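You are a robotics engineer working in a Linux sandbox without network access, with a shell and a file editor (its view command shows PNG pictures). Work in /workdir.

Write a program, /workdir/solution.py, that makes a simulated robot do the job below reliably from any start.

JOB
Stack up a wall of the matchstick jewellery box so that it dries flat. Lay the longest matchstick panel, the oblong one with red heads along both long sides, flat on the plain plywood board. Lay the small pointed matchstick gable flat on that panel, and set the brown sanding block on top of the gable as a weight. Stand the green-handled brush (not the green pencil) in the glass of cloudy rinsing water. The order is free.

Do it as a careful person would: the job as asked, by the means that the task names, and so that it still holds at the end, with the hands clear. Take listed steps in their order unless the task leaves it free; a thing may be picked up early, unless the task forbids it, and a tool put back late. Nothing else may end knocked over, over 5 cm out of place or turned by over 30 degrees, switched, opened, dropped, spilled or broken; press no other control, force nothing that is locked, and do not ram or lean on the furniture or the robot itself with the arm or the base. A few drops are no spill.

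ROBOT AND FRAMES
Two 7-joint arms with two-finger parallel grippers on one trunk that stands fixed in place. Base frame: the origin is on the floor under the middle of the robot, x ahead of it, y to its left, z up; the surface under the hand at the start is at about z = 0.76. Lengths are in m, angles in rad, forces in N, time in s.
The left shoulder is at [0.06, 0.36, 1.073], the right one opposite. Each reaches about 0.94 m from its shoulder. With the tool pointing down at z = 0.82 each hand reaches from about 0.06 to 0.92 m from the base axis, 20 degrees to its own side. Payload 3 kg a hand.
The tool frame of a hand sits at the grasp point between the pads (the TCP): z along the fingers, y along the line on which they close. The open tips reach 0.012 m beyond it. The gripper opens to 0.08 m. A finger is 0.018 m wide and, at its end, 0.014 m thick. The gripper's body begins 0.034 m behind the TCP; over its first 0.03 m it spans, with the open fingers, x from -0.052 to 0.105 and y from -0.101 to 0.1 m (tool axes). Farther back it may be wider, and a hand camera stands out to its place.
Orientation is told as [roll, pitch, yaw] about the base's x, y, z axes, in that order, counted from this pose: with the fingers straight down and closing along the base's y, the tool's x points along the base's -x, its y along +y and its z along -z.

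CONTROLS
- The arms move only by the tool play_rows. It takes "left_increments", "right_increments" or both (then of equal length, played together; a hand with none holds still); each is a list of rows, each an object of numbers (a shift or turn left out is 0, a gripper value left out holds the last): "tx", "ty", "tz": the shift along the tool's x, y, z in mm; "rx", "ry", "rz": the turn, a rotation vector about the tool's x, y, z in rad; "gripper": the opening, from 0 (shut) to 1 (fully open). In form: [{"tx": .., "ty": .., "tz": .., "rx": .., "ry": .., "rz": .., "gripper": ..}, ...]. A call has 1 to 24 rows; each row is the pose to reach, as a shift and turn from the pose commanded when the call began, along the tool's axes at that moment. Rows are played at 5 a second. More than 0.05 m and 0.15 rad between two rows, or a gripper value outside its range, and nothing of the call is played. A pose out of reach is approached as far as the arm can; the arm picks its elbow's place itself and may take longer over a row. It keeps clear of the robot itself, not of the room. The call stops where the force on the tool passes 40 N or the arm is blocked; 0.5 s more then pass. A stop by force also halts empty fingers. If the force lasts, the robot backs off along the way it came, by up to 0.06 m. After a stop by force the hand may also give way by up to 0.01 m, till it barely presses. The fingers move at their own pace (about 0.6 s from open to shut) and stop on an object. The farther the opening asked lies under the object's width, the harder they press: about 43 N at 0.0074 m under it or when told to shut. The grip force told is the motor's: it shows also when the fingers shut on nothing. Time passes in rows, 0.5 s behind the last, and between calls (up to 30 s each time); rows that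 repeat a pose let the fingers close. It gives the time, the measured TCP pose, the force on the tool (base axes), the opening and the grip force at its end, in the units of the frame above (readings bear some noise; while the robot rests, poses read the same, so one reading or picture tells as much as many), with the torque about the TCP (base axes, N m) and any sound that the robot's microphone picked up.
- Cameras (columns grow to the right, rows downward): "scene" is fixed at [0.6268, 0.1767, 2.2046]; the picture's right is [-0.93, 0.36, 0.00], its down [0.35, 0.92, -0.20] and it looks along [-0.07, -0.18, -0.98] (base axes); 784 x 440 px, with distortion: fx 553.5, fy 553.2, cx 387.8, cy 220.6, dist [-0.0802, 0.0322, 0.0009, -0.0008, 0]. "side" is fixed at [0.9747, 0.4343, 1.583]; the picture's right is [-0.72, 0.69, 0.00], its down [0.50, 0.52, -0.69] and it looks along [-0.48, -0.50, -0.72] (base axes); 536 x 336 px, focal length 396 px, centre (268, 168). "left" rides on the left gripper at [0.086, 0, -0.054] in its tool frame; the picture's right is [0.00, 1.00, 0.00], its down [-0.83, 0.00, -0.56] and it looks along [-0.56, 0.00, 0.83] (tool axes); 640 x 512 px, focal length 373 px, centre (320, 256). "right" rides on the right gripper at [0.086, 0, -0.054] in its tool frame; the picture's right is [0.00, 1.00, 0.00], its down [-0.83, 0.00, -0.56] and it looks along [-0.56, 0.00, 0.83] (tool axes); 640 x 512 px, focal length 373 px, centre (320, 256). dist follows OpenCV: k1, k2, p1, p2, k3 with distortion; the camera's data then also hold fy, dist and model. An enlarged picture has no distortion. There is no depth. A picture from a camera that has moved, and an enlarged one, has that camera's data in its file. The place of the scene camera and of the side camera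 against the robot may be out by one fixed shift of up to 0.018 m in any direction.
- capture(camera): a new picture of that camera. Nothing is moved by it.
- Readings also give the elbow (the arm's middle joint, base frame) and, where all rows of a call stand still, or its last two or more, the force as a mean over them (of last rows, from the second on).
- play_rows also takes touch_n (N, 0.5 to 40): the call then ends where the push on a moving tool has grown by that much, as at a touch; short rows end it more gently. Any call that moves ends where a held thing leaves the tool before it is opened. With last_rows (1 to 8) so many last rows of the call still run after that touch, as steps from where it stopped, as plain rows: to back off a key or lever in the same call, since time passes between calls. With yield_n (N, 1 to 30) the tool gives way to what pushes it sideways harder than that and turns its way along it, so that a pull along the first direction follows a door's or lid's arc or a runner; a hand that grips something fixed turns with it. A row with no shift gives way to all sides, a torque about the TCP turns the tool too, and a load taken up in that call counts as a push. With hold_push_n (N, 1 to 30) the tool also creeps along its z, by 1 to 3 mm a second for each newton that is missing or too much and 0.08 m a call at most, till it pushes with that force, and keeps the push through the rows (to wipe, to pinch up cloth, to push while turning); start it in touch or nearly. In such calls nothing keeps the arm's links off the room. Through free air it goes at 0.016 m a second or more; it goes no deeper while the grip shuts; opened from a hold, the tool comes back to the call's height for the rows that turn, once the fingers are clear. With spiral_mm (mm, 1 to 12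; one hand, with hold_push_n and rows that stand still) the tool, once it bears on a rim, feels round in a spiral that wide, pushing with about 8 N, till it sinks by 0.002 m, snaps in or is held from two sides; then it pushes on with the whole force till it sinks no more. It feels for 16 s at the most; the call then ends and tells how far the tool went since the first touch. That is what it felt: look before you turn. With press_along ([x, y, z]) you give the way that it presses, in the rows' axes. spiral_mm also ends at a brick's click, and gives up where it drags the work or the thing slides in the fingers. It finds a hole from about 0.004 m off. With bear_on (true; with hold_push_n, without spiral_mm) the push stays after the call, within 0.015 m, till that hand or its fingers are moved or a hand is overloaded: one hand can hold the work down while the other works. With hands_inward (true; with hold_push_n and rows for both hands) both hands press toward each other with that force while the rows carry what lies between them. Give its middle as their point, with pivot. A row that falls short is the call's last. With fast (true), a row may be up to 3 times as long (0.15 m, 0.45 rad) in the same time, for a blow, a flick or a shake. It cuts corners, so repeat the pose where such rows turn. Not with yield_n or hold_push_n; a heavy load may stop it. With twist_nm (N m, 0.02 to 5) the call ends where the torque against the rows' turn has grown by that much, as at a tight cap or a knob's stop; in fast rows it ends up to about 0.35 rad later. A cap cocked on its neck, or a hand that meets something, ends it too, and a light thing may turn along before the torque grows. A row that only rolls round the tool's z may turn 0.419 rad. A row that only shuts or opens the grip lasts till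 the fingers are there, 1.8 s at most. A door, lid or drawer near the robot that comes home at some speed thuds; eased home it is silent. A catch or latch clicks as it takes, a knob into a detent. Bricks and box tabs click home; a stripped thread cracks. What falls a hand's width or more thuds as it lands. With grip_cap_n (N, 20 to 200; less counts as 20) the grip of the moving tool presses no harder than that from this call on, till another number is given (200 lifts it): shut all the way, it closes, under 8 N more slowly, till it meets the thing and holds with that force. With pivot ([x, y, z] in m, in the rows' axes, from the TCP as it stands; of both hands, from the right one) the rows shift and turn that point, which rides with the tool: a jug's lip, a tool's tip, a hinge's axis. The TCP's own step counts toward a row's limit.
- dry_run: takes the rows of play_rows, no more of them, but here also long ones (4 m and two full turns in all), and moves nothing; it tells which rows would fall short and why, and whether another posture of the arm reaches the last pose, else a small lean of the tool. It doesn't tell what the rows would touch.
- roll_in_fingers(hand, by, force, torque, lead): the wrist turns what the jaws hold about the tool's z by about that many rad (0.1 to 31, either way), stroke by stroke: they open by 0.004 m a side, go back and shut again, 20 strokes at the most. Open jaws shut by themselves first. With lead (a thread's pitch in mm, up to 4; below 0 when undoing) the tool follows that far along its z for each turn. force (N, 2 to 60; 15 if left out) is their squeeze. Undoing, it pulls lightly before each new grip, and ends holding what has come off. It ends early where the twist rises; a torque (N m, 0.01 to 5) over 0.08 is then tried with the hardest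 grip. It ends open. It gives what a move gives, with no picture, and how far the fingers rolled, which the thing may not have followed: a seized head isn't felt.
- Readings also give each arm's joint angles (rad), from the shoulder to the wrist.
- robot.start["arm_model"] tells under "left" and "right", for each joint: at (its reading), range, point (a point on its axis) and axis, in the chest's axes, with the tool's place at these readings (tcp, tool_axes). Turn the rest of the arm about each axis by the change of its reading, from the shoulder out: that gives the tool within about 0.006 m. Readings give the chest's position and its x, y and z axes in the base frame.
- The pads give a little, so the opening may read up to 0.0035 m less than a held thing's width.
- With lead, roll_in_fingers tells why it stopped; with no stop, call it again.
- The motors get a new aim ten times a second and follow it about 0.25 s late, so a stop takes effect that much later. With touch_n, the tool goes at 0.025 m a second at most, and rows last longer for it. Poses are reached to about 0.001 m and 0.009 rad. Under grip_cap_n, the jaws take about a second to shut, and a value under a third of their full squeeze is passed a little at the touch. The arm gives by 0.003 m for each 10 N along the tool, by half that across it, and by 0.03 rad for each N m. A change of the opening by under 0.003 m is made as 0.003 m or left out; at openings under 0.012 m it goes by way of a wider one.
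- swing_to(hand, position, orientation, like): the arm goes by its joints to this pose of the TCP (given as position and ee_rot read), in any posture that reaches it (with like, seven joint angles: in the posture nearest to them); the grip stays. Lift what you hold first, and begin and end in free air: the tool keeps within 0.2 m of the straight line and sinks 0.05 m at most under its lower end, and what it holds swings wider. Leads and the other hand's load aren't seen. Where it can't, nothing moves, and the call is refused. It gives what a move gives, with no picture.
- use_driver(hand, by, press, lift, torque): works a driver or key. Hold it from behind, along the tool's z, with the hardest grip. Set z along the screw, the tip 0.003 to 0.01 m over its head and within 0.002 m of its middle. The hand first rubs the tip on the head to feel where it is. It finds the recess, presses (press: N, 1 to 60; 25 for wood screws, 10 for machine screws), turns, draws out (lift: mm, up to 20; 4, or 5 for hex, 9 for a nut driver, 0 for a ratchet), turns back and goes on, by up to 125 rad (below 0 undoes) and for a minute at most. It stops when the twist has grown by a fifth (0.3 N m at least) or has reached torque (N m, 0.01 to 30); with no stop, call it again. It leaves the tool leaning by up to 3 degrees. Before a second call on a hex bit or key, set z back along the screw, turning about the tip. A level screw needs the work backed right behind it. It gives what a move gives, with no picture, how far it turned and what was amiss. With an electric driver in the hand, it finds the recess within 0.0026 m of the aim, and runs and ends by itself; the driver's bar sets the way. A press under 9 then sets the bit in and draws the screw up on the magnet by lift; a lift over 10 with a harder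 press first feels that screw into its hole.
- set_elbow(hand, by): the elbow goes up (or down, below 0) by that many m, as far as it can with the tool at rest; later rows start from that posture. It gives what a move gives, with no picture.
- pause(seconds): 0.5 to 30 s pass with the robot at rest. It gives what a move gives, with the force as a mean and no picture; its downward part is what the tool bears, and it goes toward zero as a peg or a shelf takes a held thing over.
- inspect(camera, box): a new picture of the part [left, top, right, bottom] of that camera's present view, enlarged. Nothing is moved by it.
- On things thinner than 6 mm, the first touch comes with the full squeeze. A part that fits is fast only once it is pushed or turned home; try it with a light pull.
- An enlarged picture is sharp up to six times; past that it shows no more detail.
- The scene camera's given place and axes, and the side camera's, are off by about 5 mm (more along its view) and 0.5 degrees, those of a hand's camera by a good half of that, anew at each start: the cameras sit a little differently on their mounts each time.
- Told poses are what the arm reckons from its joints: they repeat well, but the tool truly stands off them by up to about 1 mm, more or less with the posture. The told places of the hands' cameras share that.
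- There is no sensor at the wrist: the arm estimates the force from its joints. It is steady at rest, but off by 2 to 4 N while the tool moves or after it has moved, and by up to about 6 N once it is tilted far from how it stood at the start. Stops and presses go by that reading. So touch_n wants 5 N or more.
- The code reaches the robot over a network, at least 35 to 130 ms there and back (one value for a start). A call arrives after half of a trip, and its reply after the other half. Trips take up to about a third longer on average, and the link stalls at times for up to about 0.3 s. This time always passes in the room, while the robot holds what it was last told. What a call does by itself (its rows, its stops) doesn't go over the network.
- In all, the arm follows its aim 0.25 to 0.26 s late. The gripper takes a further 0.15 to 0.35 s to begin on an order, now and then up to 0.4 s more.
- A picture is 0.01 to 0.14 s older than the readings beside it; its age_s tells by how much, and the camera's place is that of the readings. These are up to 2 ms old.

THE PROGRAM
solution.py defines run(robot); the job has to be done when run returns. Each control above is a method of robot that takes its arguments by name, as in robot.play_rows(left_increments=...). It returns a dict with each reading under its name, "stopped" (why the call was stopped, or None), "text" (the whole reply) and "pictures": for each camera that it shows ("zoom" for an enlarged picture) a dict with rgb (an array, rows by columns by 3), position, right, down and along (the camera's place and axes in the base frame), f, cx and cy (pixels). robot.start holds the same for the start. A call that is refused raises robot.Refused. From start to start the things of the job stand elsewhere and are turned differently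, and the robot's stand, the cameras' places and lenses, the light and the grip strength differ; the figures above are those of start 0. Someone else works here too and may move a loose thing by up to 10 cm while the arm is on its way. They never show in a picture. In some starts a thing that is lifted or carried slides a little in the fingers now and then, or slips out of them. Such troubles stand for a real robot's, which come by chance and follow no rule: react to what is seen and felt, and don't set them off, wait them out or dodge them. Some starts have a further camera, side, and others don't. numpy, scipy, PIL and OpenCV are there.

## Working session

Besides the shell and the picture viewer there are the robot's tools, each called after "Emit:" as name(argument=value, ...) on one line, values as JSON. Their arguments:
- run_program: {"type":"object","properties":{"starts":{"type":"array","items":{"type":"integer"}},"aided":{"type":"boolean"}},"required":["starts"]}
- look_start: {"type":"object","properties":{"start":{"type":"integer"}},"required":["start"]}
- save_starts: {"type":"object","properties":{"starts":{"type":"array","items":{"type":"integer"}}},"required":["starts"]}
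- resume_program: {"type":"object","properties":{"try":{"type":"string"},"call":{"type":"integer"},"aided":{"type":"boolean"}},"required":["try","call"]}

Start 0 reads:
time: 0.0
left_position: [0.5947, 0.194, 1.0404]
left_ee_rot: [0.0, 0.0, 0.0]
left_contact_force: [0.0, 0.0, 0.0]
left_ft_torque: [0.0, 0.0, 0.0]
left_opening: 0.0801
left_grasp_force: 0.3
left_joint angles: [0.234, 0.066, 0.068, 2.068, -0.005, 1.007, 0.304]
left_elbow: [0.159, 0.331, 1.383]
right_position: [0.538, -0.2769, 1.0545]
right_ee_rot: [0.0, 0.0, 0.0]
right_contact_force: [0.0, 0.0, 0.0]
right_ft_torque: [0.0, 0.0, 0.0]
right_opening: 0.0801
right_grasp_force: 0.1
right_joint angles: [0.079, -0.168, 0.091, 2.304, 0.017, 1.004, 0.159]
right_elbow: [0.0879, -0.35, 1.3981]
chest position: [-0.0, 0.0001, 1.0729]
chest axes: [[1.0, -0.0002, 0.0], [0.0002, 1.0, 0.0], [0.0, 0.0, 1.0]]
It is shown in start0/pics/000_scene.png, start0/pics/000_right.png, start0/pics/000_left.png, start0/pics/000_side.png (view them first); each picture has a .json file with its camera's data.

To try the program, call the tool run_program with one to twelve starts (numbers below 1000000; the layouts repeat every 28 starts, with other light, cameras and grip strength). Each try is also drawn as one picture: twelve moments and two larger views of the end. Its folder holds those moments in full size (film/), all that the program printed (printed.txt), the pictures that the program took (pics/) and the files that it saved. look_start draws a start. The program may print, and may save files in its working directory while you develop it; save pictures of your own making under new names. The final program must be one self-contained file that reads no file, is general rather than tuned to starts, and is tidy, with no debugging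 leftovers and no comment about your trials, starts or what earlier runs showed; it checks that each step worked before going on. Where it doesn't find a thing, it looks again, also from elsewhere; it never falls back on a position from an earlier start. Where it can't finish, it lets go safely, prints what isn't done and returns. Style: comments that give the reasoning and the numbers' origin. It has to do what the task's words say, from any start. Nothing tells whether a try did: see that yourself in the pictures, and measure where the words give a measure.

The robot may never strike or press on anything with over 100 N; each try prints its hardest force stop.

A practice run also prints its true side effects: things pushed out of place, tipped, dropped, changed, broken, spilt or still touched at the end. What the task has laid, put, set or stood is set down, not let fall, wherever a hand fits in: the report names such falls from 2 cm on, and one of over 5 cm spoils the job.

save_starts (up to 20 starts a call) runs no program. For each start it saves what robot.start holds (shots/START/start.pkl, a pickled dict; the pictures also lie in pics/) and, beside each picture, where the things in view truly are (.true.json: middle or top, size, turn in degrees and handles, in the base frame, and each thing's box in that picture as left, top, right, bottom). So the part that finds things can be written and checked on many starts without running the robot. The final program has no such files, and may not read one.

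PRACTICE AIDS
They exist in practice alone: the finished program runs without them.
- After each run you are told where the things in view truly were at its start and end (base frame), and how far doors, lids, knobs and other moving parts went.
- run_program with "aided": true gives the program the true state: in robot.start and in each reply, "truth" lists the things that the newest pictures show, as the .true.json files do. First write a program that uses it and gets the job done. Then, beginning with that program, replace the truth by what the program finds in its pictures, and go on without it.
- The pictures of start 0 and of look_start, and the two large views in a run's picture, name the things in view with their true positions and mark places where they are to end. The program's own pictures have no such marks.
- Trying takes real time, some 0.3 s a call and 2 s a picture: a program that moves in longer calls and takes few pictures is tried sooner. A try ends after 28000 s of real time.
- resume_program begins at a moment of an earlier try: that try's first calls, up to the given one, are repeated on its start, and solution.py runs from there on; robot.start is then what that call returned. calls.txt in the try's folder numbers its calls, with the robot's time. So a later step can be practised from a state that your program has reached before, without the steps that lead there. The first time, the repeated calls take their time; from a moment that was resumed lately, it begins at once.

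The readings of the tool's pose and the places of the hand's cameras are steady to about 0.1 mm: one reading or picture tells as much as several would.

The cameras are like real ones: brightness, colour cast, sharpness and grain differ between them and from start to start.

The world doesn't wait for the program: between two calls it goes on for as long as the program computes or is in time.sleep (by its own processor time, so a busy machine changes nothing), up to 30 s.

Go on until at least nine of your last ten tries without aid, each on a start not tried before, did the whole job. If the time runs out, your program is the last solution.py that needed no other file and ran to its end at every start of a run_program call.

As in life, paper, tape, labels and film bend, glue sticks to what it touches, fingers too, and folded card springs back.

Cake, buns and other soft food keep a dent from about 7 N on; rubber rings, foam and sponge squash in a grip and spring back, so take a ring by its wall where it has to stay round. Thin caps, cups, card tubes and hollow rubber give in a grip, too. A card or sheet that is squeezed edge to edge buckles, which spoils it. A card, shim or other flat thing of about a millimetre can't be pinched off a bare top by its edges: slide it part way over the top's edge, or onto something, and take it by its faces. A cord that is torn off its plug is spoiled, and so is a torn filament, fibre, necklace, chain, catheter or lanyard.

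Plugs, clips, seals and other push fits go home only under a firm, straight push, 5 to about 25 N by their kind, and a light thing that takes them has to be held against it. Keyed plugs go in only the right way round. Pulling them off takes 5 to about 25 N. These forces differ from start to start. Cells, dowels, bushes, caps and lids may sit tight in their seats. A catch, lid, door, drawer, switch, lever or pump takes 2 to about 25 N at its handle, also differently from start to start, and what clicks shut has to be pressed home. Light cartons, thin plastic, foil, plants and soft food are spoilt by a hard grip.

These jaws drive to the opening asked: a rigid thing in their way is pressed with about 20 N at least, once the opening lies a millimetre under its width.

```bash
cd /workdir; ls -laR . | head -50; cat start0/pics/*.json; nproc; free -g; python3 -c "import cv2, scipy, numpy; print(cv2.__version__, scipy.__version__, numpy.__version__)"; pip list 2>/dev/null
```

```text
.:
total 16
drwxr-xr-x  4 agent agent 4096 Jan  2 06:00 .
drwxr-xr-x 22 root  root  4096 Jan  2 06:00 ..
drwxr-xr-x  2 agent agent 4096 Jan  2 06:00 pics
drwxr-xr-x  3 agent agent 4096 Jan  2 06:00 start0

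./pics:
total 8
drwxr-xr-x 2 agent agent 4096 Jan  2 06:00 .
drwxr-xr-x 4 agent agent 4096 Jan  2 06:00 ..

./start0:
total 12
drwxr-xr-x 3 agent agent 4096 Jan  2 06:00 .
drwxr-xr-x 4 agent agent 4096 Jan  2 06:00 ..
drwxr-xr-x 2 agent agent 4096 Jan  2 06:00 pics

./start0/pics:
total 1620
drwxr-xr-x 2 agent agent   4096 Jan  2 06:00 .
drwxr-xr-x 3 agent agent   4096 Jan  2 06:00 ..
-rw-r--r-- 1 agent agent    192 Jan  1  1970 000_left.json
-rw-r--r-- 1 agent agent 474970 Jan  1  1970 000_left.png
-rw-r--r-- 1 agent agent    196 Jan  1  1970 000_right.json
-rw-r--r-- 1 agent agent 402659 Jan  1  1970 000_right.png
-rw-r--r-- 1 agent agent    274 Jan  1  1970 000_scene.json
-rw-r--r-- 1 agent agent 475138 Jan  1  1970 000_scene.png
-rw-r--r-- 1 agent agent    193 Jan  1  1970 000_side.json
-rw-r--r-- 1 agent agent 273845 Jan  1  1970 000_side.png
{"position": [0.5085, 0.1955, 1.0946], "right": [0.001, 1.0, -0.0015], "down": [0.8275, 0.0, 0.5616], "along": [0.5616, -0.0018, -0.8275], "f": 373.0, "cx": 320.0, "cy": 256.0, "age_s": 0.092}{"position": [0.4525, -0.2768, 1.1089], "right": [0.0012, 1.0, -0.0013], "down": [0.8272, -0.0003, 0.562], "along": [0.562, -0.0018, -0.8272], "f": 373.0, "cx": 320.0, "cy": 256.0, "age_s": 0.097}{"position": [0.6268, 0.1767, 2.2046], "right": [-0.9341, 0.357, 0.0], "down": [0.35, 0.9159, -0.1964], "along": [-0.0701, -0.1834, -0.9805], "f": 553.5, "cx": 387.8, "cy": 220.6, "fy": 553.2, "dist": [-0.0802, 0.0322, 0.0009, -0.0008, 0], "model": "radial", "age_s": 0.086}{"position": [0.9747, 0.4343, 1.583], "right": [-0.7202, 0.6938, 0.0], "down": [0.503, 0.5221, -0.6888], "along": [-0.4779, -0.496, -0.725], "f": 395.6, "cx": 268.0, "cy": 168.0, "age_s": 0.09}2
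               total        used        free      shared  buff/cache   available
Mem:               3           0           3           0           0           3
Swap:              0           0           0
4.12.0 1.16.1 2.3.5
```

View /workdir/start0/pics/000_scene.png

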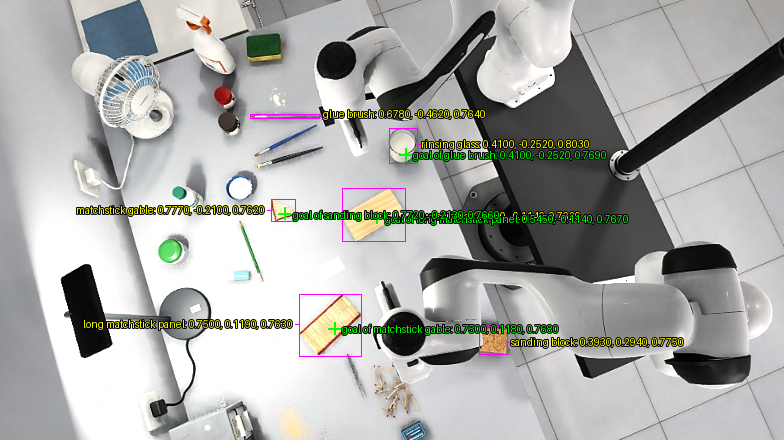

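View /workdir/start0/pics/000_right.png

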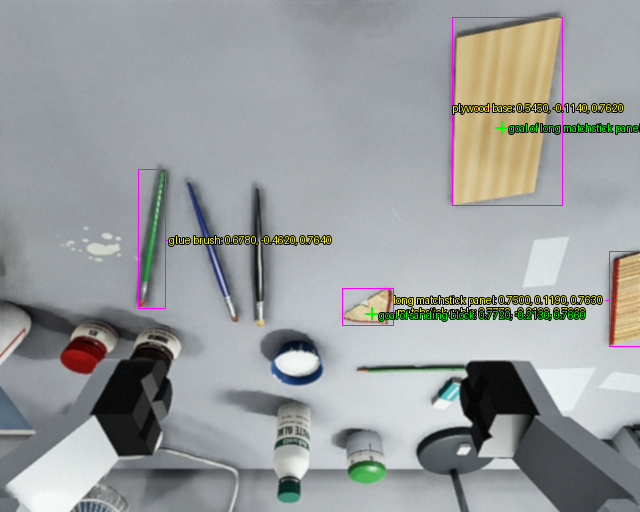

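View /workdir/start0/pics/000_left.png

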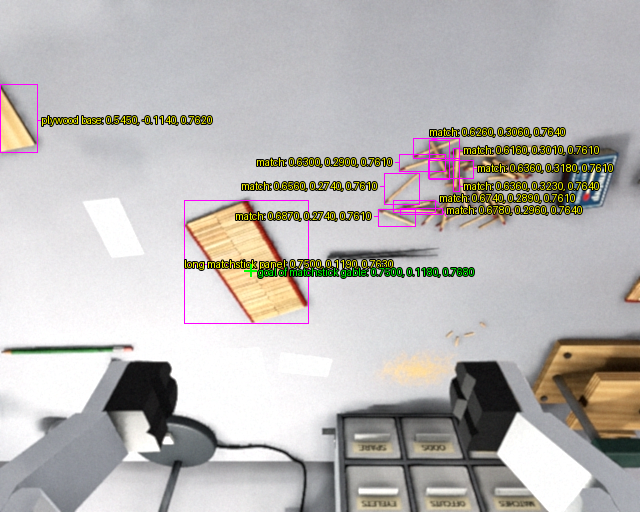

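View /workdir/start0/pics/000_side.png

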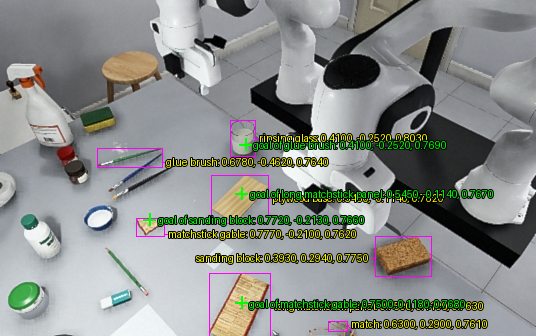

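Emit:
save_starts(starts=[0,1,2,3,4,5,6,7,8,9,10,11,12,13,14,15,16,17,18,19])

```text
shots/0: start.pkl, pics/000_scene.true.json, pics/000_right.true.json, pics/000_left.true.json, pics/000_side.true.json
shots/1: start.pkl, pics/000_scene.true.json, pics/000_right.true.json, pics/000_left.true.json, pics/000_side.true.json
shots/2: start.pkl, pics/000_scene.true.json, pics/000_right.true.json, pics/000_left.true.json, pics/000_side.true.json
shots/3: start.pkl, pics/000_scene.true.json, pics/000_right.true.json, pics/000_left.true.json, pics/000_side.true.json
shots/4: start.pkl, pics/000_scene.true.json, pics/000_right.true.json, pics/000_left.true.json, pics/000_side.true.json
shots/5: start.pkl, pics/000_scene.true.json, pics/000_right.true.json, pics/000_left.true.json, pics/000_side.true.json
shots/6: start.pkl, pics/000_scene.true.json, pics/000_right.true.json, pics/000_left.true.json, pics/000_side.true.json
shots/7: start.pkl, pics/000_scene.true.json, pics/000_right.true.json, pics/000_left.true.json, pics/000_side.true.json
shots/8: start.pkl, pics/000_scene.true.json, pics/000_right.true.json, pics/000_left.true.json, pics/000_side.true.json
shots/9: start.pkl, pics/000_scene.true.json, pics/000_right.true.json, pics/000_left.true.json, pics/000_side.true.json
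shots/10: start.pkl, pics/000_scene.true.json, pics/000_right.true.json, pics/000_left.true.json, pics/000_side.true.json
shots/11: start.pkl, pics/000_scene.true.json, pics/000_right.true.json, pics/000_left.true.json, pics/000_side.true.json
shots/12: start.pkl, pics/000_scene.true.json, pics/000_right.true.json, pics/000_left.true.json, pics/000_side.true.json
shots/13: start.pkl, pics/000_scene.true.json, pics/000_right.true.json, pics/000_left.true.json, pics/000_side.true.json
shots/14: start.pkl, pics/000_scene.true.json, pics/000_right.true.json, pics/000_left.true.json, pics/000_side.true.json
shots/15: start.pkl, pics/000_scene.true.json, pics/000_right.true.json, pics/000_left.true.json, pics/000_side.true.json
shots/16: start.pkl, pics/000_scene.true.json, pics/000_right.true.json, pics/000_left.true.json, pics/000_side.true.json
shots/17: start.pkl, pics/000_scene.true.json, pics/000_right.true.json, pics/000_left.true.json, pics/000_side.true.json
shots/18: start.pkl, pics/000_scene.true.json, pics/000_right.true.json, pics/000_left.true.json, pics/000_side.true.json
shots/19: start.pkl, pics/000_scene.true.json, pics/000_right.true.json, pics/000_left.true.json, pics/000_side.true.json
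```

```bash
cd /workdir; ls shots/0 shots/0/pics; cat shots/0/pics/000_scene.true.json; echo; python3 -c "
import pickle
s=pickle.load(open('shots/0/start.pkl','rb'))
for k,v in s.items():
    if k=='pictures':
        for c,p in v.items(): print(c,{a:(b if a!='rgb' else b.shape) for a,b in p.items()})
    else: print(k,':',v)
"
```

```text
shots/0:
pics
start.pkl

shots/0/pics:
000_left.json
000_left.png
000_left.true.json
000_right.json
000_right.png
000_right.true.json
000_scene.json
000_scene.png
000_scene.true.json
000_side.json
000_side.png
000_side.true.json
{"time_s": 0.0, "things": [{"name": "long matchstick panel", "centre": [0.75, 0.119, 0.763], "size": [0.155, 0.09, 0.005], "yaw": -163.0, "tilt": 0, "foot_top_z": [0.76, 0.765], "box": [299, 294, 361, 356]}, {"name": "plywood base", "centre": [0.545, -0.114, 0.762], "size": [0.15, 0.08, 0.004], "yaw": -170.0, "tilt": 0, "foot_top_z": [0.76, 0.764], "box": [342, 188, 405, 241]}, {"name": "matchstick gable", "centre": [0.777, -0.21, 0.762], "size": [0.056, 0.072, 0.003], "yaw": 29.0, "tilt": 0, "foot_top_z": [0.76, 0.763], "box": [271, 199, 295, 221]}, {"name": "sanding block", "centre": [0.393, 0.294, 0.775], "size": [0.11, 0.062, 0.03], "yaw": -26.0, "tilt": 0, "foot_top_z": [0.76, 0.79], "box": [479, 326, 507, 354]}, {"name": "glue brush", "centre": [0.678, -0.462, 0.764], "size": [0.19, 0.008, 0.008], "yaw": -21.0, "tilt": 0, "foot_top_z": [0.76, 0.768], "box": [250, 114, 319, 118]}, {"name": "water glass", "top": [0.41, -0.252, 0.769], "size": [0.044, 0.044], "yaw": 19.0}, {"name": "rinsing glass", "centre": [0.41, -0.252, 0.803], "size": [0.072, 0.07, 0.085], "yaw": 19.0, "tilt": 0, "foot_top_z": [0.76, 0.845], "box": [389, 128, 417, 163]}, {"name": "match", "centre": [0.656, 0.274, 0.761], "size": [0.042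, 0.003, 0.003], "yaw": -43.0, "tilt": 0, "foot_top_z": [0.76, 0.763]}, {"name": "match", "centre": [0.63, 0.29, 0.761], "size": [0.042, 0.003, 0.003], "yaw": -71.0, "tilt": 0, "foot_top_z": [0.76, 0.763]}, {"name": "match", "centre": [0.616, 0.301, 0.761], "size": [0.042, 0.003, 0.003], "yaw": -66.0, "tilt": 0, "foot_top_z": [0.76, 0.763]}, {"name": "match", "centre": [0.626, 0.306, 0.764], "size": [0.042, 0.003, 0.003], "yaw": 33.0, "tilt": 0, "foot_top_z": [0.763, 0.765]}, {"name": "match", "centre": [0.687, 0.274, 0.761], "size": [0.042, 0.003, 0.003], "yaw": -114.0, "tilt": 0, "foot_top_z": [0.76, 0.763]}, {"name": "match", "centre": [0.674, 0.289, 0.761], "size": [0.042, 0.003, 0.003], "yaw": 106.0, "tilt": 0, "foot_top_z": [0.76, 0.763]}, {"name": "match", "centre": [0.678, 0.296, 0.764], "size": [0.042, 0.003, 0.003], "yaw": 84.0, "tilt": 0, "foot_top_z": [0.763, 0.765]}, {"name": "match", "centre": [0.636, 0.323, 0.764], "size": [0.042, 0.003, 0.003], "yaw": 7.0, "tilt": 0, "foot_top_z": [0.763, 0.765]}, {"name": "match", "centre": [0.636, 0.318, 0.761], "size": [0.042, 0.003, 0.003], "yaw": 113.0, "tilt": 0, "foot_top_z": [0.76, 0.763]}]}
stopped : None
text : time: 0.0
left_position: [0.5947, 0.194, 1.0404]
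left_ee_rot: [0.0, 0.0, 0.0]
left_contact_force: [0.0, 0.0, 0.0]
left_ft_torque: [0.0, 0.0, 0.0]
left_opening: 0.0801
left_grasp_force: 0.3
left_joint angles: [0.234, 0.066, 0.068, 2.068, -0.005, 1.007, 0.304]
left_elbow: [0.159, 0.331, 1.383]
right_position: [0.538, -0.2769, 1.0545]
right_ee_rot: [0.0, 0.0, 0.0]
right_contact_force: [0.0, 0.0, 0.0]
right_ft_torque: [0.0, 0.0, 0.0]
right_opening: 0.0801
right_grasp_force: 0.1
right_joint angles: [0.079, -0.168, 0.091, 2.304, 0.017, 1.004, 0.159]
right_elbow: [0.0879, -0.35, 1.3981]
chest position: [-0.0, 0.0001, 1.0729]
chest axes: [[1.0, -0.0002, 0.0], [0.0002, 1.0, 0.0], [0.0, 0.0, 1.0]]
time : 0.0
left_position : [0.5947, 0.194, 1.0404]
left_ee_rot : [0.0, 0.0, 0.0]
left_contact_force : [0.0, 0.0, 0.0]
left_ft_torque : [0.0, 0.0, 0.0]
left_opening : 0.0801
left_grasp_force : 0.3
left_joint angles : [0.234, 0.066, 0.068, 2.068, -0.005, 1.007, 0.304]
left_elbow : [0.159, 0.331, 1.383]
right_position : [0.538, -0.2769, 1.0545]
right_ee_rot : [0.0, 0.0, 0.0]
right_contact_force : [0.0, 0.0, 0.0]
right_ft_torque : [0.0, 0.0, 0.0]
right_opening : 0.0801
right_grasp_force : 0.1
right_joint angles : [0.079, -0.168, 0.091, 2.304, 0.017, 1.004, 0.159]
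right_elbow : [0.0879, -0.35, 1.3981]
chest position : [-0.0, 0.0001, 1.0729]
chest axes : [[1.0, -0.0002, 0.0], [0.0002, 1.0, 0.0], [0.0, 0.0, 1.0]]
scene {'position': array([0.6268, 0.1767, 2.2046]), 'right': array([-0.9341,  0.357 ,  0.    ]), 'down': array([ 0.35  ,  0.9159, -0.1964]), 'along': array([-0.0701, -0.1834, -0.9805]), 'f': 553.5, 'cx': 387.8, 'cy': 220.6, 'fy': 553.2, 'dist': array([-0.0802,  0.0322,  0.0009, -0.0008,  0.    ]), 'model': 'radial', 'age_s': 0.086, 'rgb': (440, 784, 3)}
right {'position': array([ 0.4525, -0.2768,  1.1089]), 'right': array([ 0.0012,  1.    , -0.0013]), 'down': array([ 8.272e-01, -3.000e-04,  5.620e-01]), 'along': array([ 0.562 , -0.0018, -0.8272]), 'f': 373.0, 'cx': 320.0, 'cy': 256.0, 'age_s': 0.097, 'rgb': (512, 640, 3)}
left {'position': array([0.5085, 0.1955, 1.0946]), 'right': array([ 0.001 ,  1.    , -0.0015]), 'down': array([0.8275, 0.    , 0.5616]), 'along': array([ 0.5616, -0.0018, -0.8275]), 'f': 373.0, 'cx': 320.0, 'cy': 256.0, 'age_s': 0.092, 'rgb': (512, 640, 3)}
side {'position': array([0.9747, 0.4343, 1.583 ]), 'right': array([-0.7202,  0.6938,  0.    ]), 'down': array([ 0.503 ,  0.5221, -0.6888]), 'along': array([-0.4779, -0.496 , -0.725 ]), 'f': 395.6, 'cx': 268.0, 'cy': 168.0, 'age_s': 0.09, 'rgb': (336, 536, 3)}
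arm_model : {'left': {'at': [0.2337, 0.06562, 0.06789, 2.06909, -0.00524, 1.00688, 0.30386], 'range': [[-2.86234, 2.86234], [-1.72788, 1.72788], [-2.86234, 2.86234], [0.10472, 3.03687], [-2.86234, 2.86234], [-0.57596, 3.12414], [-3.64774, 2.07694]], 'point': [[0.06, 0.36, 0.0], [0.06, 0.36, 0.0], [0.0802, 0.3552, 0.3153], [0.1588, 0.3307, 0.3099], [0.5106, 0.2207, 0.1745], [0.5106, 0.2207, 0.1745], [0.5946, 0.1943, 0.0675]], 'axis': [[0.0, 0.0, -1.0], [0.2316, 0.9728, 0.0], [-0.0638, 0.0152, -0.9978], [0.2969, 0.9549, -0.0044], [-0.8064, 0.2532, 0.5344], [0.2996, 0.9541, 0.0], [-0.0001, 0.0, 1.0]], 'slides': [False, False, False, False, False, False, False], 'tcp': [0.5946, 0.1943, -0.0325], 'tool_axes': [[-1.0, 0.0003, -0.0001], [0.0003, 1.0, 0.0], [0.0001, 0.0, -1.0]]}, 'right': {'at': [0.07889, -0.16685, 0.09076, 2.30418, 0.01798, 1.00322, 0.15917], 'range': [[-2.86234, 2.86234], [-1.72788, 1.72788], [-2.86234, 2.86234], [0.10472, 3.03687], [-2.86234, 2.86234], [-0.57596, 3.12414], [-3.64774, 2.07694]], 'point': [[0.06, -0.36, 0.0], [0.06, -0.36, 0.0], [0.0077, -0.3641, 0.3116], [0.0879, -0.3503, 0.3253], [0.4512, -0.2906, 0.1885], [0.4512, -0.2906, 0.1885], [0.5381, -0.2767, 0.0816]], 'axis': [[0.0, 0.0, 1.0], [-0.0788, 0.9969, 0.0], [-0.1656, -0.0131, 0.9861], [-0.1676, 0.9857, -0.015], [0.8328, 0.1334, -0.5372], [-0.1581, 0.9874, 0.0001], [0.0004, 0.0002, -1.0]], 'slides': [False, False, False, False, False, False, False], 'tcp': [0.5382, -0.2767, -0.0184], 'tool_axes': [[-1.0, 0.0005, -0.0004], [0.0005, 1.0, 0.0002], [0.0004, 0.0002, -1.0]]}}
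```

Emit:
save_starts(starts=[20,21,22,23,24,25,26,27,28,29,30,31,32,33,34,35,36,37,38,39])

```text
shots/20: start.pkl, pics/000_scene.true.json, pics/000_right.true.json, pics/000_left.true.json, pics/000_side.true.json
shots/21: start.pkl, pics/000_scene.true.json, pics/000_right.true.json, pics/000_left.true.json, pics/000_side.true.json
shots/22: start.pkl, pics/000_scene.true.json, pics/000_right.true.json, pics/000_left.true.json, pics/000_side.true.json
shots/23: start.pkl, pics/000_scene.true.json, pics/000_right.true.json, pics/000_left.true.json, pics/000_side.true.json
shots/24: start.pkl, pics/000_scene.true.json, pics/000_right.true.json, pics/000_left.true.json, pics/000_side.true.json
shots/25: start.pkl, pics/000_scene.true.json, pics/000_right.true.json, pics/000_left.true.json, pics/000_side.true.json
shots/26: start.pkl, pics/000_scene.true.json, pics/000_right.true.json, pics/000_left.true.json, pics/000_side.true.json
shots/27: start.pkl, pics/000_scene.true.json, pics/000_right.true.json, pics/000_left.true.json, pics/000_side.true.json
shots/28: start.pkl, pics/000_scene.true.json, pics/000_right.true.json, pics/000_left.true.json, pics/000_side.true.json
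shots/29: start.pkl, pics/000_scene.true.json, pics/000_right.true.json, pics/000_left.true.json, pics/000_side.true.json
shots/30: start.pkl, pics/000_scene.true.json, pics/000_right.true.json, pics/000_left.true.json, pics/000_side.true.json
shots/31: start.pkl, pics/000_scene.true.json, pics/000_right.true.json, pics/000_left.true.json, pics/000_side.true.json
shots/32: start.pkl, pics/000_scene.true.json, pics/000_right.true.json, pics/000_left.true.json, pics/000_side.true.json
shots/33: start.pkl, pics/000_scene.true.json, pics/000_right.true.json, pics/000_left.true.json, pics/000_side.true.json
shots/34: start.pkl, pics/000_scene.true.json, pics/000_right.true.json, pics/000_left.true.json, pics/000_side.true.json
shots/35: start.pkl, pics/000_scene.true.json, pics/000_right.true.json, pics/000_left.true.json, pics/000_side.true.json
shots/36: start.pkl, pics/000_scene.true.json, pics/000_right.true.json, pics/000_left.true.json, pics/000_side.true.json
shots/37: start.pkl, pics/000_scene.true.json, pics/000_right.true.json, pics/000_left.true.json, pics/000_side.true.json
shots/38: start.pkl, pics/000_scene.true.json, pics/000_right.true.json, pics/000_left.true.json, pics/000_side.true.json
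shots/39: start.pkl, pics/000_scene.true.json, pics/000_right.true.json, pics/000_left.true.json, pics/000_side.true.json
```

```bash
cd /workdir; mkdir -p dev; cat > dev/summ.py <<'E'
import json,glob,pickle,sys,os
import numpy as np
for s in range(40):
    if not os.path.exists(f'shots/{s}'): continue
    th={}
    for f in glob.glob(f'shots/{s}/pics/*.true.json'):
        for t in json.load(open(f))['things']:
            if t['name']!='match': th[t['name']]=t
    st=pickle.load(open(f'shots/{s}/start.pkl','rb'))
    print(s,list(st['pictures']),st['left_position'],st['right_position'],st['chest position'], st['pictures']['scene']['position'],st['pictures']['scene']['rgb'].shape)
    for k,t in th.items(): print('    ',k,t.get('centre',t.get('top')),t['size'],t['yaw'],t.get('foot_top_z'))
E
python3 dev/summ.py
```

```text
0 ['scene', 'right', 'left', 'side'] [0.5947, 0.194, 1.0404] [0.538, -0.2769, 1.0545] [-0.0, 0.0001, 1.0729] [0.6268 0.1767 2.2046] (440, 784, 3)
     long matchstick panel [0.75, 0.119, 0.763] [0.155, 0.09, 0.005] -163.0 [0.76, 0.765]
     plywood base [0.545, -0.114, 0.762] [0.15, 0.08, 0.004] -170.0 [0.76, 0.764]
     matchstick gable [0.777, -0.21, 0.762] [0.056, 0.072, 0.003] 29.0 [0.76, 0.763]
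     sanding block [0.393, 0.294, 0.775] [0.11, 0.062, 0.03] -26.0 [0.76, 0.79]
     glue brush [0.678, -0.462, 0.764] [0.19, 0.008, 0.008] -21.0 [0.76, 0.768]
     water glass [0.41, -0.252, 0.769] [0.044, 0.044] 19.0 None
     rinsing glass [0.41, -0.252, 0.803] [0.072, 0.07, 0.085] 19.0 [0.76, 0.845]
1 ['scene', 'right', 'left', 'side'] [0.6763, 0.1497, 1.0898] [0.5036, -0.3308, 1.0602] [0.0, -0.0, 1.0731] [ 0.2473 -0.2362  1.793 ] (440, 784, 3)
     long matchstick panel [0.673, 0.108, 0.763] [0.155, 0.09, 0.005] 171.0 [0.76, 0.765]
     plywood base [0.514, -0.133, 0.762] [0.15, 0.08, 0.004] 97.0 [0.76, 0.764]
     matchstick gable [0.75, -0.191, 0.762] [0.056, 0.072, 0.003] 53.0 [0.76, 0.763]
     sanding block [0.428, 0.378, 0.775] [0.11, 0.062, 0.03] 148.0 [0.76, 0.79]
     glue brush [0.696, -0.298, 0.764] [0.19, 0.008, 0.008] 0.0 [0.76, 0.768]
     water glass [0.387, -0.11, 0.769] [0.044, 0.044] 101.0 None
     tweezers [0.732, 0.263, 0.764] [0.121, 0.008, 0.008] 93.0 [0.76, 0.768]Traceback (most recent call last):
  File "/workdir/dev/summ.py", line 11, in <module>
    for k,t in th.items(): print('    ',k,t.get('centre',t.get('top')),t['size'],t['yaw'],t.get('foot_top_z'))
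                                                                       ~^^^^^^^^
KeyError: 'size'
```

```bash
cd /workdir; cat > dev/summ.py <<'E'
import json,glob,pickle,sys,os
import numpy as np
rows={}
for s in range(40):
    th={}
    for f in glob.glob(f'shots/{s}/pics/*.true.json'):
        for t in json.load(open(f))['things']:
            if t['name']!='match': th[t['name']]=t
    st=pickle.load(open(f'shots/{s}/start.pkl','rb'))
    print(s,len(st['pictures']),st['left_position'],st['right_position'], st['pictures']['scene']['position'],st['pictures']['scene']['rgb'].shape, st['pictures']['left']['rgb'].shape,st['pictures']['left']['f'], 'dist' in st['pictures']['left'])
    for k,t in th.items(): rows.setdefault(k,[]).append((s,t))
for k,r in rows.items():
    print(k, len(r), set(str(t.get('size')) for s,t in r), set(str(t.get('foot_top_z')) for s,t in r))
    print('   ',' '.join(f"{s}:{tuple(t.get('centre',t.get('top',[0,0]))[:2])}/{t.get('yaw')}" for s,t in r if s<28))
E
python3 dev/summ.py
```

```text
0 4 [0.5947, 0.194, 1.0404] [0.538, -0.2769, 1.0545] [0.6268 0.1767 2.2046] (440, 784, 3) (512, 640, 3) 373.0 False
1 4 [0.6763, 0.1497, 1.0898] [0.5036, -0.3308, 1.0602] [ 0.2473 -0.2362  1.793 ] (440, 784, 3) (512, 640, 3) 373.0 False
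2 4 [0.5181, 0.0548, 1.0047] [0.4523, -0.3335, 1.0725] [ 0.5548 -0.206   1.7536] (440, 784, 3) (512, 640, 3) 373.0 False
3 4 [0.5225, 0.2465, 0.9966] [0.517, -0.1725, 0.9875] [0.4861 0.2313 1.8169] (440, 784, 3) (512, 640, 3) 373.0 False
4 4 [0.6232, 0.1737, 0.9982] [0.5405, -0.3685, 1.0654] [ 0.7578 -0.4266  2.1143] (440, 784, 3) (512, 640, 3) 373.0 False
5 4 [0.6265, 0.182, 1.0106] [0.5307, -0.2143, 1.0245] [0.3442 0.1172 1.8203] (440, 784, 3) (512, 640, 3) 373.0 False
6 4 [0.5774, 0.2395, 1.0152] [0.5905, -0.3632, 1.0746] [0.8073 0.1539 1.7674] (440, 784, 3) (512, 640, 3) 373.0 False
7 4 [0.4804, 0.0674, 1.0445] [0.456, -0.4044, 1.0721] [ 0.5434 -0.0815  1.8093] (440, 784, 3) (512, 640, 3) 373.0 False
8 4 [0.5871, 0.169, 1.0648] [0.478, -0.2905, 1.083] [ 0.7898 -0.1338  2.2851] (440, 784, 3) (512, 640, 3) 373.0 False
9 4 [0.6044, 0.1966, 0.9888] [0.5572, -0.2799, 1.0767] [ 0.7274 -0.0927  1.7509] (440, 784, 3) (512, 640, 3) 373.0 False
10 4 [0.481, 0.0584, 1.0102] [0.4744, -0.3376, 1.0143] [0.5111 0.0882 1.8026] (440, 784, 3) (512, 640, 3) 373.0 False
11 4 [0.5203, 0.18, 1.0586] [0.4518, -0.2545, 1.0654] [0.8979 0.0197 1.8464] (440, 784, 3) (512, 640, 3) 373.0 False
12 4 [0.5759, 0.2317, 1.0722] [0.4381, -0.2862, 1.0196] [ 0.6659 -0.1418  1.8172] (440, 784, 3) (512, 640, 3) 373.0 False
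13 4 [0.6381, 0.1574, 1.0108] [0.4366, -0.3106, 0.983] [ 0.7422 -0.1091  1.7695] (440, 784, 3) (512, 640, 3) 373.0 False
14 4 [0.5457, 0.2261, 0.9891] [0.4707, -0.228, 1.0792] [0.1084 0.0309 1.7766] (440, 784, 3) (512, 640, 3) 373.0 False
15 4 [0.5519, 0.3382, 1.0737] [0.548, -0.1877, 1.0389] [ 0.7948 -0.2218  2.1102] (440, 784, 3) (512, 640, 3) 373.0 False
16 4 [0.615, 0.2121, 1.0396] [0.6046, -0.2332, 0.9877] [0.7113 0.0331 1.725 ] (440, 784, 3) (512, 640, 3) 373.0 False
17 4 [0.514, 0.2051, 1.056] [0.488, -0.1818, 1.0265] [0.4766 0.3112 1.8289] (440, 784, 3) (512, 640, 3) 373.0 False
18 4 [0.4063, 0.0581, 1.0713] [0.5783, -0.3279, 1.0434] [0.7576 0.0949 1.6894] (440, 784, 3) (512, 640, 3) 373.0 False
19 4 [0.499, 0.2387, 1.0133] [0.5574, -0.3321, 0.9809] [ 0.8346 -0.047   1.6722] (440, 784, 3) (512, 640, 3) 373.0 False
20 4 [0.4782, 0.0808, 1.0645] [0.4637, -0.2622, 1.0071] [0.7368 0.058  1.8195] (440, 784, 3) (512, 640, 3) 373.0 False
21 4 [0.4058, 0.598, 1.086] [0.5225, -0.3932, 0.993] [0.5027 0.0139 1.9061] (440, 784, 3) (512, 640, 3) 373.0 False
22 4 [0.5007, 0.1732, 0.9945] [0.5263, -0.2726, 1.0111] [0.4208 0.1151 1.7981] (440, 784, 3) (512, 640, 3) 373.0 False
23 4 [0.5876, 0.2081, 1.0703] [0.514, -0.2427, 1.0193] [0.7347 0.1638 1.8464] (440, 784, 3) (512, 640, 3) 373.0 False
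24 4 [0.524, 0.1191, 0.9952] [0.5444, -0.2329, 1.0248] [ 0.5681 -0.308   2.0935] (440, 784, 3) (512, 640, 3) 373.0 False
25 4 [0.5552, 0.2142, 0.9852] [0.4923, -0.1498, 1.0282] [0.5517 0.2692 2.1567] (440, 784, 3) (512, 640, 3) 373.0 False
26 4 [0.5924, 0.1808, 1.0322] [0.6349, -0.2788, 1.0572] [0.6022 0.2199 1.8364] (440, 784, 3) (512, 640, 3) 373.0 False
27 4 [0.5796, 0.2514, 1.02] [0.4935, -0.2237, 1.0594] [0.2704 0.1323 1.6889] (440, 784, 3) (512, 640, 3) 373.0 False
28 4 [0.5131, 0.1105, 1.0169] [0.496, -0.2713, 1.0742] [0.484  0.1888 2.2083] (440, 784, 3) (512, 640, 3) 373.0 False
29 4 [0.5156, 0.2041, 1.038] [0.5738, -0.326, 1.0154] [0.5316 0.2738 1.8389] (440, 784, 3) (512, 640, 3) 373.0 False
30 4 [0.6803, 0.1549, 1.0843] [0.5225, -0.4085, 1.0159] [ 0.7433 -0.3224  1.7515] (440, 784, 3) (512, 640, 3) 373.0 False
31 4 [0.4439, 0.2894, 1.0706] [0.5105, -0.1159, 1.0429] [0.5185 0.4096 1.7723] (440, 784, 3) (512, 640, 3) 373.0 False
32 4 [0.5232, 0.183, 1.0349] [0.6043, -0.3006, 0.9823] [ 0.7492 -0.2167  1.7849] (440, 784, 3) (512, 640, 3) 373.0 False
33 4 [0.5295, 0.2146, 0.9877] [0.4699, -0.2708, 1.0299] [0.7465 0.2654 1.7547] (440, 784, 3) (512, 640, 3) 373.0 False
34 4 [0.6093, 0.2766, 0.985] [0.4769, -0.2878, 1.0196] [ 0.4757 -0.1656  1.8082] (440, 784, 3) (512, 640, 3) 373.0 False
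35 4 [0.442, 0.5337, 0.996] [0.4757, -0.5097, 1.0055] [0.514  0.056  1.9767] (440, 784, 3) (512, 640, 3) 373.0 False
36 4 [0.6513, 0.195, 1.07] [0.4463, -0.2908, 1.0576] [0.8968 0.1075 1.8794] (440, 784, 3) (512, 640, 3) 373.0 False
37 4 [0.5305, 0.1125, 0.9842] [0.5052, -0.3243, 0.9912] [ 0.4922 -0.2534  2.1129] (440, 784, 3) (512, 640, 3) 373.0 False
38 4 [0.5289, 0.1149, 1.0108] [0.4642, -0.2844, 0.9872] [ 0.4356 -0.4414  1.7552] (440, 784, 3) (512, 640, 3) 373.0 False
39 4 [0.5753, 0.1942, 1.0139] [0.4606, -0.2277, 1.056] [0.5904 0.0158 2.2723] (440, 784, 3) (512, 640, 3) 373.0 False
long matchstick panel 40 {'[0.155, 0.09, 0.005]'} {'[0.76, 0.765]', '[0.76, 0.766]'}
    0:(0.75, 0.119)/-163.0 1:(0.673, 0.108)/171.0 2:(0.667, 0.041)/162.0 3:(0.765, 0.13)/-139.0 4:(0.77, 0.096)/-148.0 5:(0.61, 0.053)/7.0 6:(0.828, 0.099)/-40.0 7:(0.724, 0.022)/89.0 8:(0.61, 0.119)/98.0 9:(0.67, 0.068)/48.0 10:(0.738, 0.028)/-138.0 11:(0.763, 0.082)/-137.0 12:(0.752, 0.098)/106.0 13:(0.757, 0.048)/-167.0 14:(0.665, 0.096)/101.0 15:(0.757, 0.073)/166.0 16:(0.752, 0.067)/156.0 17:(0.772, 0.137)/-30.0 18:(0.667, 0.014)/-47.0 19:(0.748, 0.149)/-37.0 20:(0.704, 0.078)/-33.0 21:(0.745, 0.076)/21.0 22:(0.678, -0.068)/-126.0 23:(0.694, -0.019)/14.0 24:(0.568, 0.093)/-111.0 25:(0.688, 0.126)/-114.0 26:(0.668, 0.167)/2.0 27:(0.756, -0.041)/92.0
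plywood base 40 {'[0.15, 0.08, 0.004]'} {'[0.76, 0.764]'}
    0:(0.545, -0.114)/-170.0 1:(0.514, -0.133)/97.0 2:(0.425, -0.231)/35.0 3:(0.462, -0.049)/85.0 4:(0.522, -0.124)/-49.0 5:(0.401, 0.057)/110.0 6:(0.433, -0.027)/-76.0 7:(0.363, -0.222)/18.0 8:(0.515, -0.222)/-133.0 9:(0.385, -0.044)/-97.0 10:(0.505, -0.031)/-48.0 11:(0.533, 0.037)/-117.0 12:(0.412, -0.107)/49.0 13:(0.482, -0.093)/-103.0 14:(0.44, 0.107)/-116.0 15:(0.493, 0.089)/27.0 16:(0.559, 0.087)/128.0 17:(0.455, 0.068)/117.0 18:(0.575, -0.152)/-171.0 19:(0.481, -0.078)/-13.0 20:(0.449, -0.292)/100.0 21:(0.496, -0.073)/-134.0 22:(0.458, -0.142)/26.0 23:(0.409, -0.05)/-38.0 24:(0.394, -0.033)/-160.0 25:(0.511, 0.139)/-84.0 26:(0.383, -0.224)/75.0 27:(0.473, -0.071)/58.0
matchstick gable 40 {'[0.056, 0.072, 0.003]'} {'[0.76, 0.763]'}
    0:(0.777, -0.21)/29.0 1:(0.75, -0.191)/53.0 2:(0.684, -0.167)/-125.0 3:(0.601, 0.197)/162.0 4:(0.799, -0.098)/-33.0 5:(0.752, -0.11)/-106.0 6:(0.796, -0.107)/81.0 7:(0.585, -0.063)/179.0 8:(0.777, -0.089)/134.0 9:(0.741, -0.202)/145.0 10:(0.819, -0.233)/-71.0 11:(0.769, -0.143)/-18.0 12:(0.742, -0.126)/-74.0 13:(0.598, -0.172)/-39.0 14:(0.603, -0.089)/-148.0 15:(0.804, 0.182)/143.0 16:(0.79, -0.135)/-99.0 17:(0.785, -0.054)/124.0 18:(0.791, -0.165)/146.0 19:(0.79, -0.104)/89.0 20:(0.813, -0.173)/-177.0 21:(0.769, -0.207)/-94.0 22:(0.805, 0.107)/36.0 23:(0.794, 0.12)/165.0 24:(0.668, -0.1)/-124.0 25:(0.639, -0.094)/61.0 26:(0.735, 0.022)/-52.0 27:(0.806, 0.114)/-18.0
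sanding block 40 {'[0.11, 0.062, 0.03]'} {'[0.76, 0.79]'}
    0:(0.393, 0.294)/-26.0 1:(0.428, 0.378)/148.0 2:(0.464, 0.021)/-86.0 3:(0.483, 0.408)/-32.0 4:(0.455, 0.116)/78.0 5:(0.523, 0.289)/161.0 6:(0.601, 0.348)/72.0 7:(0.528, 0.059)/-72.0 8:(0.518, 0.441)/-179.0 9:(0.501, 0.113)/70.0 10:(0.417, 0.204)/-164.0 11:(0.519, 0.384)/44.0 12:(0.494, 0.351)/-100.0 13:(0.45, 0.121)/-98.0 14:(0.455, 0.372)/-43.0 15:(0.544, 0.349)/107.0 16:(0.418, 0.109)/82.0 17:(0.512, 0.459)/-10.0 18:(0.462, 0.018)/140.0 19:(0.483, 0.178)/128.0 20:(0.482, 0.311)/-169.0 21:(0.484, 0.215)/-74.0 22:(0.426, 0.351)/-130.0 23:(0.359, 0.398)/95.0 24:(0.338, 0.156)/-8.0 25:(0.527, 0.327)/116.0 26:(0.433, 0.433)/-149.0 27:(0.546, 0.121)/166.0
glue brush 40 {'[0.19, 0.008, 0.008]'} {'[0.76, 0.768]'}
    0:(0.678, -0.462)/-21.0 1:(0.696, -0.298)/0.0 2:(0.661, -0.308)/-167.0 3:(0.659, -0.254)/4.0 4:(0.695, -0.269)/3.0 5:(0.718, -0.247)/0.0 6:(0.745, -0.269)/3.0 7:(0.617, -0.506)/163.0 8:(0.693, -0.493)/-136.0 9:(0.695, -0.269)/3.0 10:(0.693, -0.333)/0.0 11:(0.695, -0.269)/3.0 12:(0.711, -0.226)/173.0 13:(0.741, -0.289)/50.0 14:(0.58, -0.172)/9.0 15:(0.694, -0.232)/-164.0 16:(0.629, -0.192)/1.0 17:(0.666, -0.222)/-19.0 18:(0.695, -0.319)/3.0 19:(0.695, -0.219)/3.0 20:(0.715, -0.222)/-112.0 21:(0.695, -0.269)/3.0 22:(0.695, -0.269)/3.0 23:(0.557, -0.235)/-173.0 24:(0.656, -0.248)/23.0 25:(0.695, -0.219)/3.0 26:(0.665, -0.181)/6.0 27:(0.711, -0.198)/173.0
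water glass 36 {'[0.044, 0.044]'} {'None'}
    0:(0.41, -0.252)/19.0 1:(0.387, -0.11)/101.0 2:(0.575, -0.535)/121.0 3:(0.465, -0.201)/-123.0 4:(0.443, -0.505)/-100.0 5:(0.394, -0.194)/-23.0 6:(0.59, -0.424)/169.0 7:(0.345, -0.485)/-72.0 8:(0.423, -0.453)/-4.0 9:(0.533, -0.233)/58.0 10:(0.396, -0.43)/64.0 11:(0.426, -0.507)/-178.0 12:(0.425, -0.37)/35.0 13:(0.482, -0.37)/-174.0 14:(0.409, -0.35)/-54.0 15:(0.524, -0.283)/144.0 16:(0.436, -0.155)/-179.0 17:(0.406, -0.183)/-129.0 18:(0.395, -0.243)/-147.0 19:(0.444, -0.209)/-71.0 20:(0.446, -0.492)/-24.0 21:(0.486, -0.393)/-41.0 22:(0.488, -0.289)/-26.0 25:(0.43, -0.063)/177.0 26:(0.488, -0.399)/-130.0 27:(0.503, -0.303)/93.0
rinsing glass 30 {'[0.072, 0.07, 0.085]'} {'[0.76, 0.845]'}
    0:(0.41, -0.252)/19.0 3:(0.465, -0.201)/-123.0 5:(0.394, -0.194)/-23.0 6:(0.59, -0.424)/169.0 7:(0.345, -0.485)/-72.0 8:(0.423, -0.453)/-4.0 10:(0.396, -0.43)/64.0 12:(0.425, -0.37)/35.0 13:(0.482, -0.37)/-174.0 15:(0.524, -0.283)/144.0 16:(0.436, -0.155)/-179.0 17:(0.406, -0.183)/-129.0 18:(0.395, -0.243)/-147.0 19:(0.444, -0.209)/-71.0 20:(0.446, -0.492)/-24.0 21:(0.486, -0.393)/-41.0 22:(0.488, -0.289)/-26.0 23:(0.369, -0.352)/66.0 24:(0.366, -0.301)/-145.0 25:(0.43, -0.063)/177.0 27:(0.503, -0.303)/93.0
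tweezers 15 {'[0.121, 0.008, 0.008]'} {'[0.76, 0.768]'}
    1:(0.732, 0.263)/93.0 2:(0.732, 0.213)/93.0 4:(0.732, 0.263)/93.0 5:(0.732, 0.263)/93.0 8:(0.732, 0.263)/93.0 9:(0.732, 0.263)/93.0 13:(0.732, 0.213)/93.0 14:(0.682, 0.313)/93.0 16:(0.732, 0.313)/93.0 23:(0.682, 0.313)/93.0 24:(0.682, 0.263)/93.0 26:(0.682, 0.313)/93.0
tweezer leg 8 {'None'} {'None'}
    1:(0.736, 0.251)/None 4:(0.736, 0.251)/None 5:(0.736, 0.251)/None 13:(0.736, 0.201)/None 23:(0.686, 0.301)/None 26:(0.686, 0.301)/None
varnish brush 16 {'[0.19, 0.012, 0.012]'} {'[0.76, 0.772]'}
    1:(0.702, -0.344)/-4.0 10:(0.702, -0.394)/-4.0 16:(0.702, -0.294)/-4.0 17:(0.702, -0.294)/-4.0 18:(0.702, -0.394)/-4.0 19:(0.702, -0.294)/-4.0 20:(0.702, -0.344)/-4.0 21:(0.702, -0.344)/-4.0 23:(0.652, -0.294)/-4.0 24:(0.652, -0.344)/-4.0 26:(0.652, -0.294)/-4.0
paint brush 14 {'[0.19, 0.01, 0.01]'} {'[0.76, 0.77]'}
    1:(0.696, -0.393)/7.0 10:(0.696, -0.443)/7.0 16:(0.696, -0.343)/7.0 18:(0.696, -0.443)/7.0 19:(0.696, -0.343)/7.0 20:(0.696, -0.393)/7.0 21:(0.696, -0.393)/7.0 23:(0.646, -0.343)/7.0 26:(0.646, -0.343)/7.0
card strip 10 {'None'} {'None'}
    2:(0.701, -0.068)/None 7:(0.651, -0.068)/None 10:(0.701, -0.068)/None 18:(0.701, -0.068)/None 20:(0.701, -0.018)/None 24:(0.651, -0.018)/None 26:(0.651, 0.032)/None
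glue dish 1 {'[0.07, 0.068, 0.027]'} {'[0.76, 0.787]'}
    18:(0.855, -0.355)/-90.0
varnish jar lid 2 {'[0.048, 0.048, 0.012]'} {'[0.801, 0.813]'}
    18:(0.825, -0.535)/-110.0 21:(0.825, -0.485)/-110.0
varnish jar 2 {'[0.054, 0.054, 0.05]'} {'[0.76, 0.81]'}
    18:(0.825, -0.535)/-110.0 21:(0.825, -0.485)/-110.0
spray bottle trigger 2 {'None'} {'None'}
    21:(0.776, -0.657)/None
sponge 1 {'None'} {'None'}
    21:(0.665, -0.675)/None
red paint jar lid 1 {'[0.045, 0.045, 0.012]'} {'[0.797, 0.809]'}
    21:(0.815, -0.565)/-115.0
matchbox 2 {'[0.053, 0.037, 0.015]'} {'[0.76, 0.775]'}
    21:(0.635, 0.53)/-96.0
blue matchbox tray 1 {'None'} {'None'}
    
```

```bash
cd /workdir; cat > dev/mont.py <<'E'
import sys,cv2,numpy as np
cam=sys.argv[1]; ss=list(map(int,sys.argv[2].split(','))); cols=int(sys.argv[3])
ims=[]
for s in ss:
    im=cv2.imread(f'shots/{s}/pics/000_{cam}.png'); cv2.putText(im,str(s),(5,20),0,0.7,(0,0,255),2); ims.append(im)
while len(ims)%cols: ims.append(ims[0]*0)
cv2.imwrite(sys.argv[4],np.vstack([np.hstack(ims[i:i+cols]) for i in range(0,len(ims),cols)]))
E
python3 dev/mont.py scene 0,1,2,3,4,5 2 dev/m1.png; python3 dev/mont.py scene 6,7,8,9,10,11 2 dev/m2.png;  python3 dev/mont.py scene 12,13,14,15,16,17 2 dev/m3.png; python3 dev/mont.py scene 18,19,20,21,22,23 2 dev/m4.png; python3 dev/mont.py scene 24,25,26,27,28,29 2 dev/m5.png
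```

```text
(no output)
```

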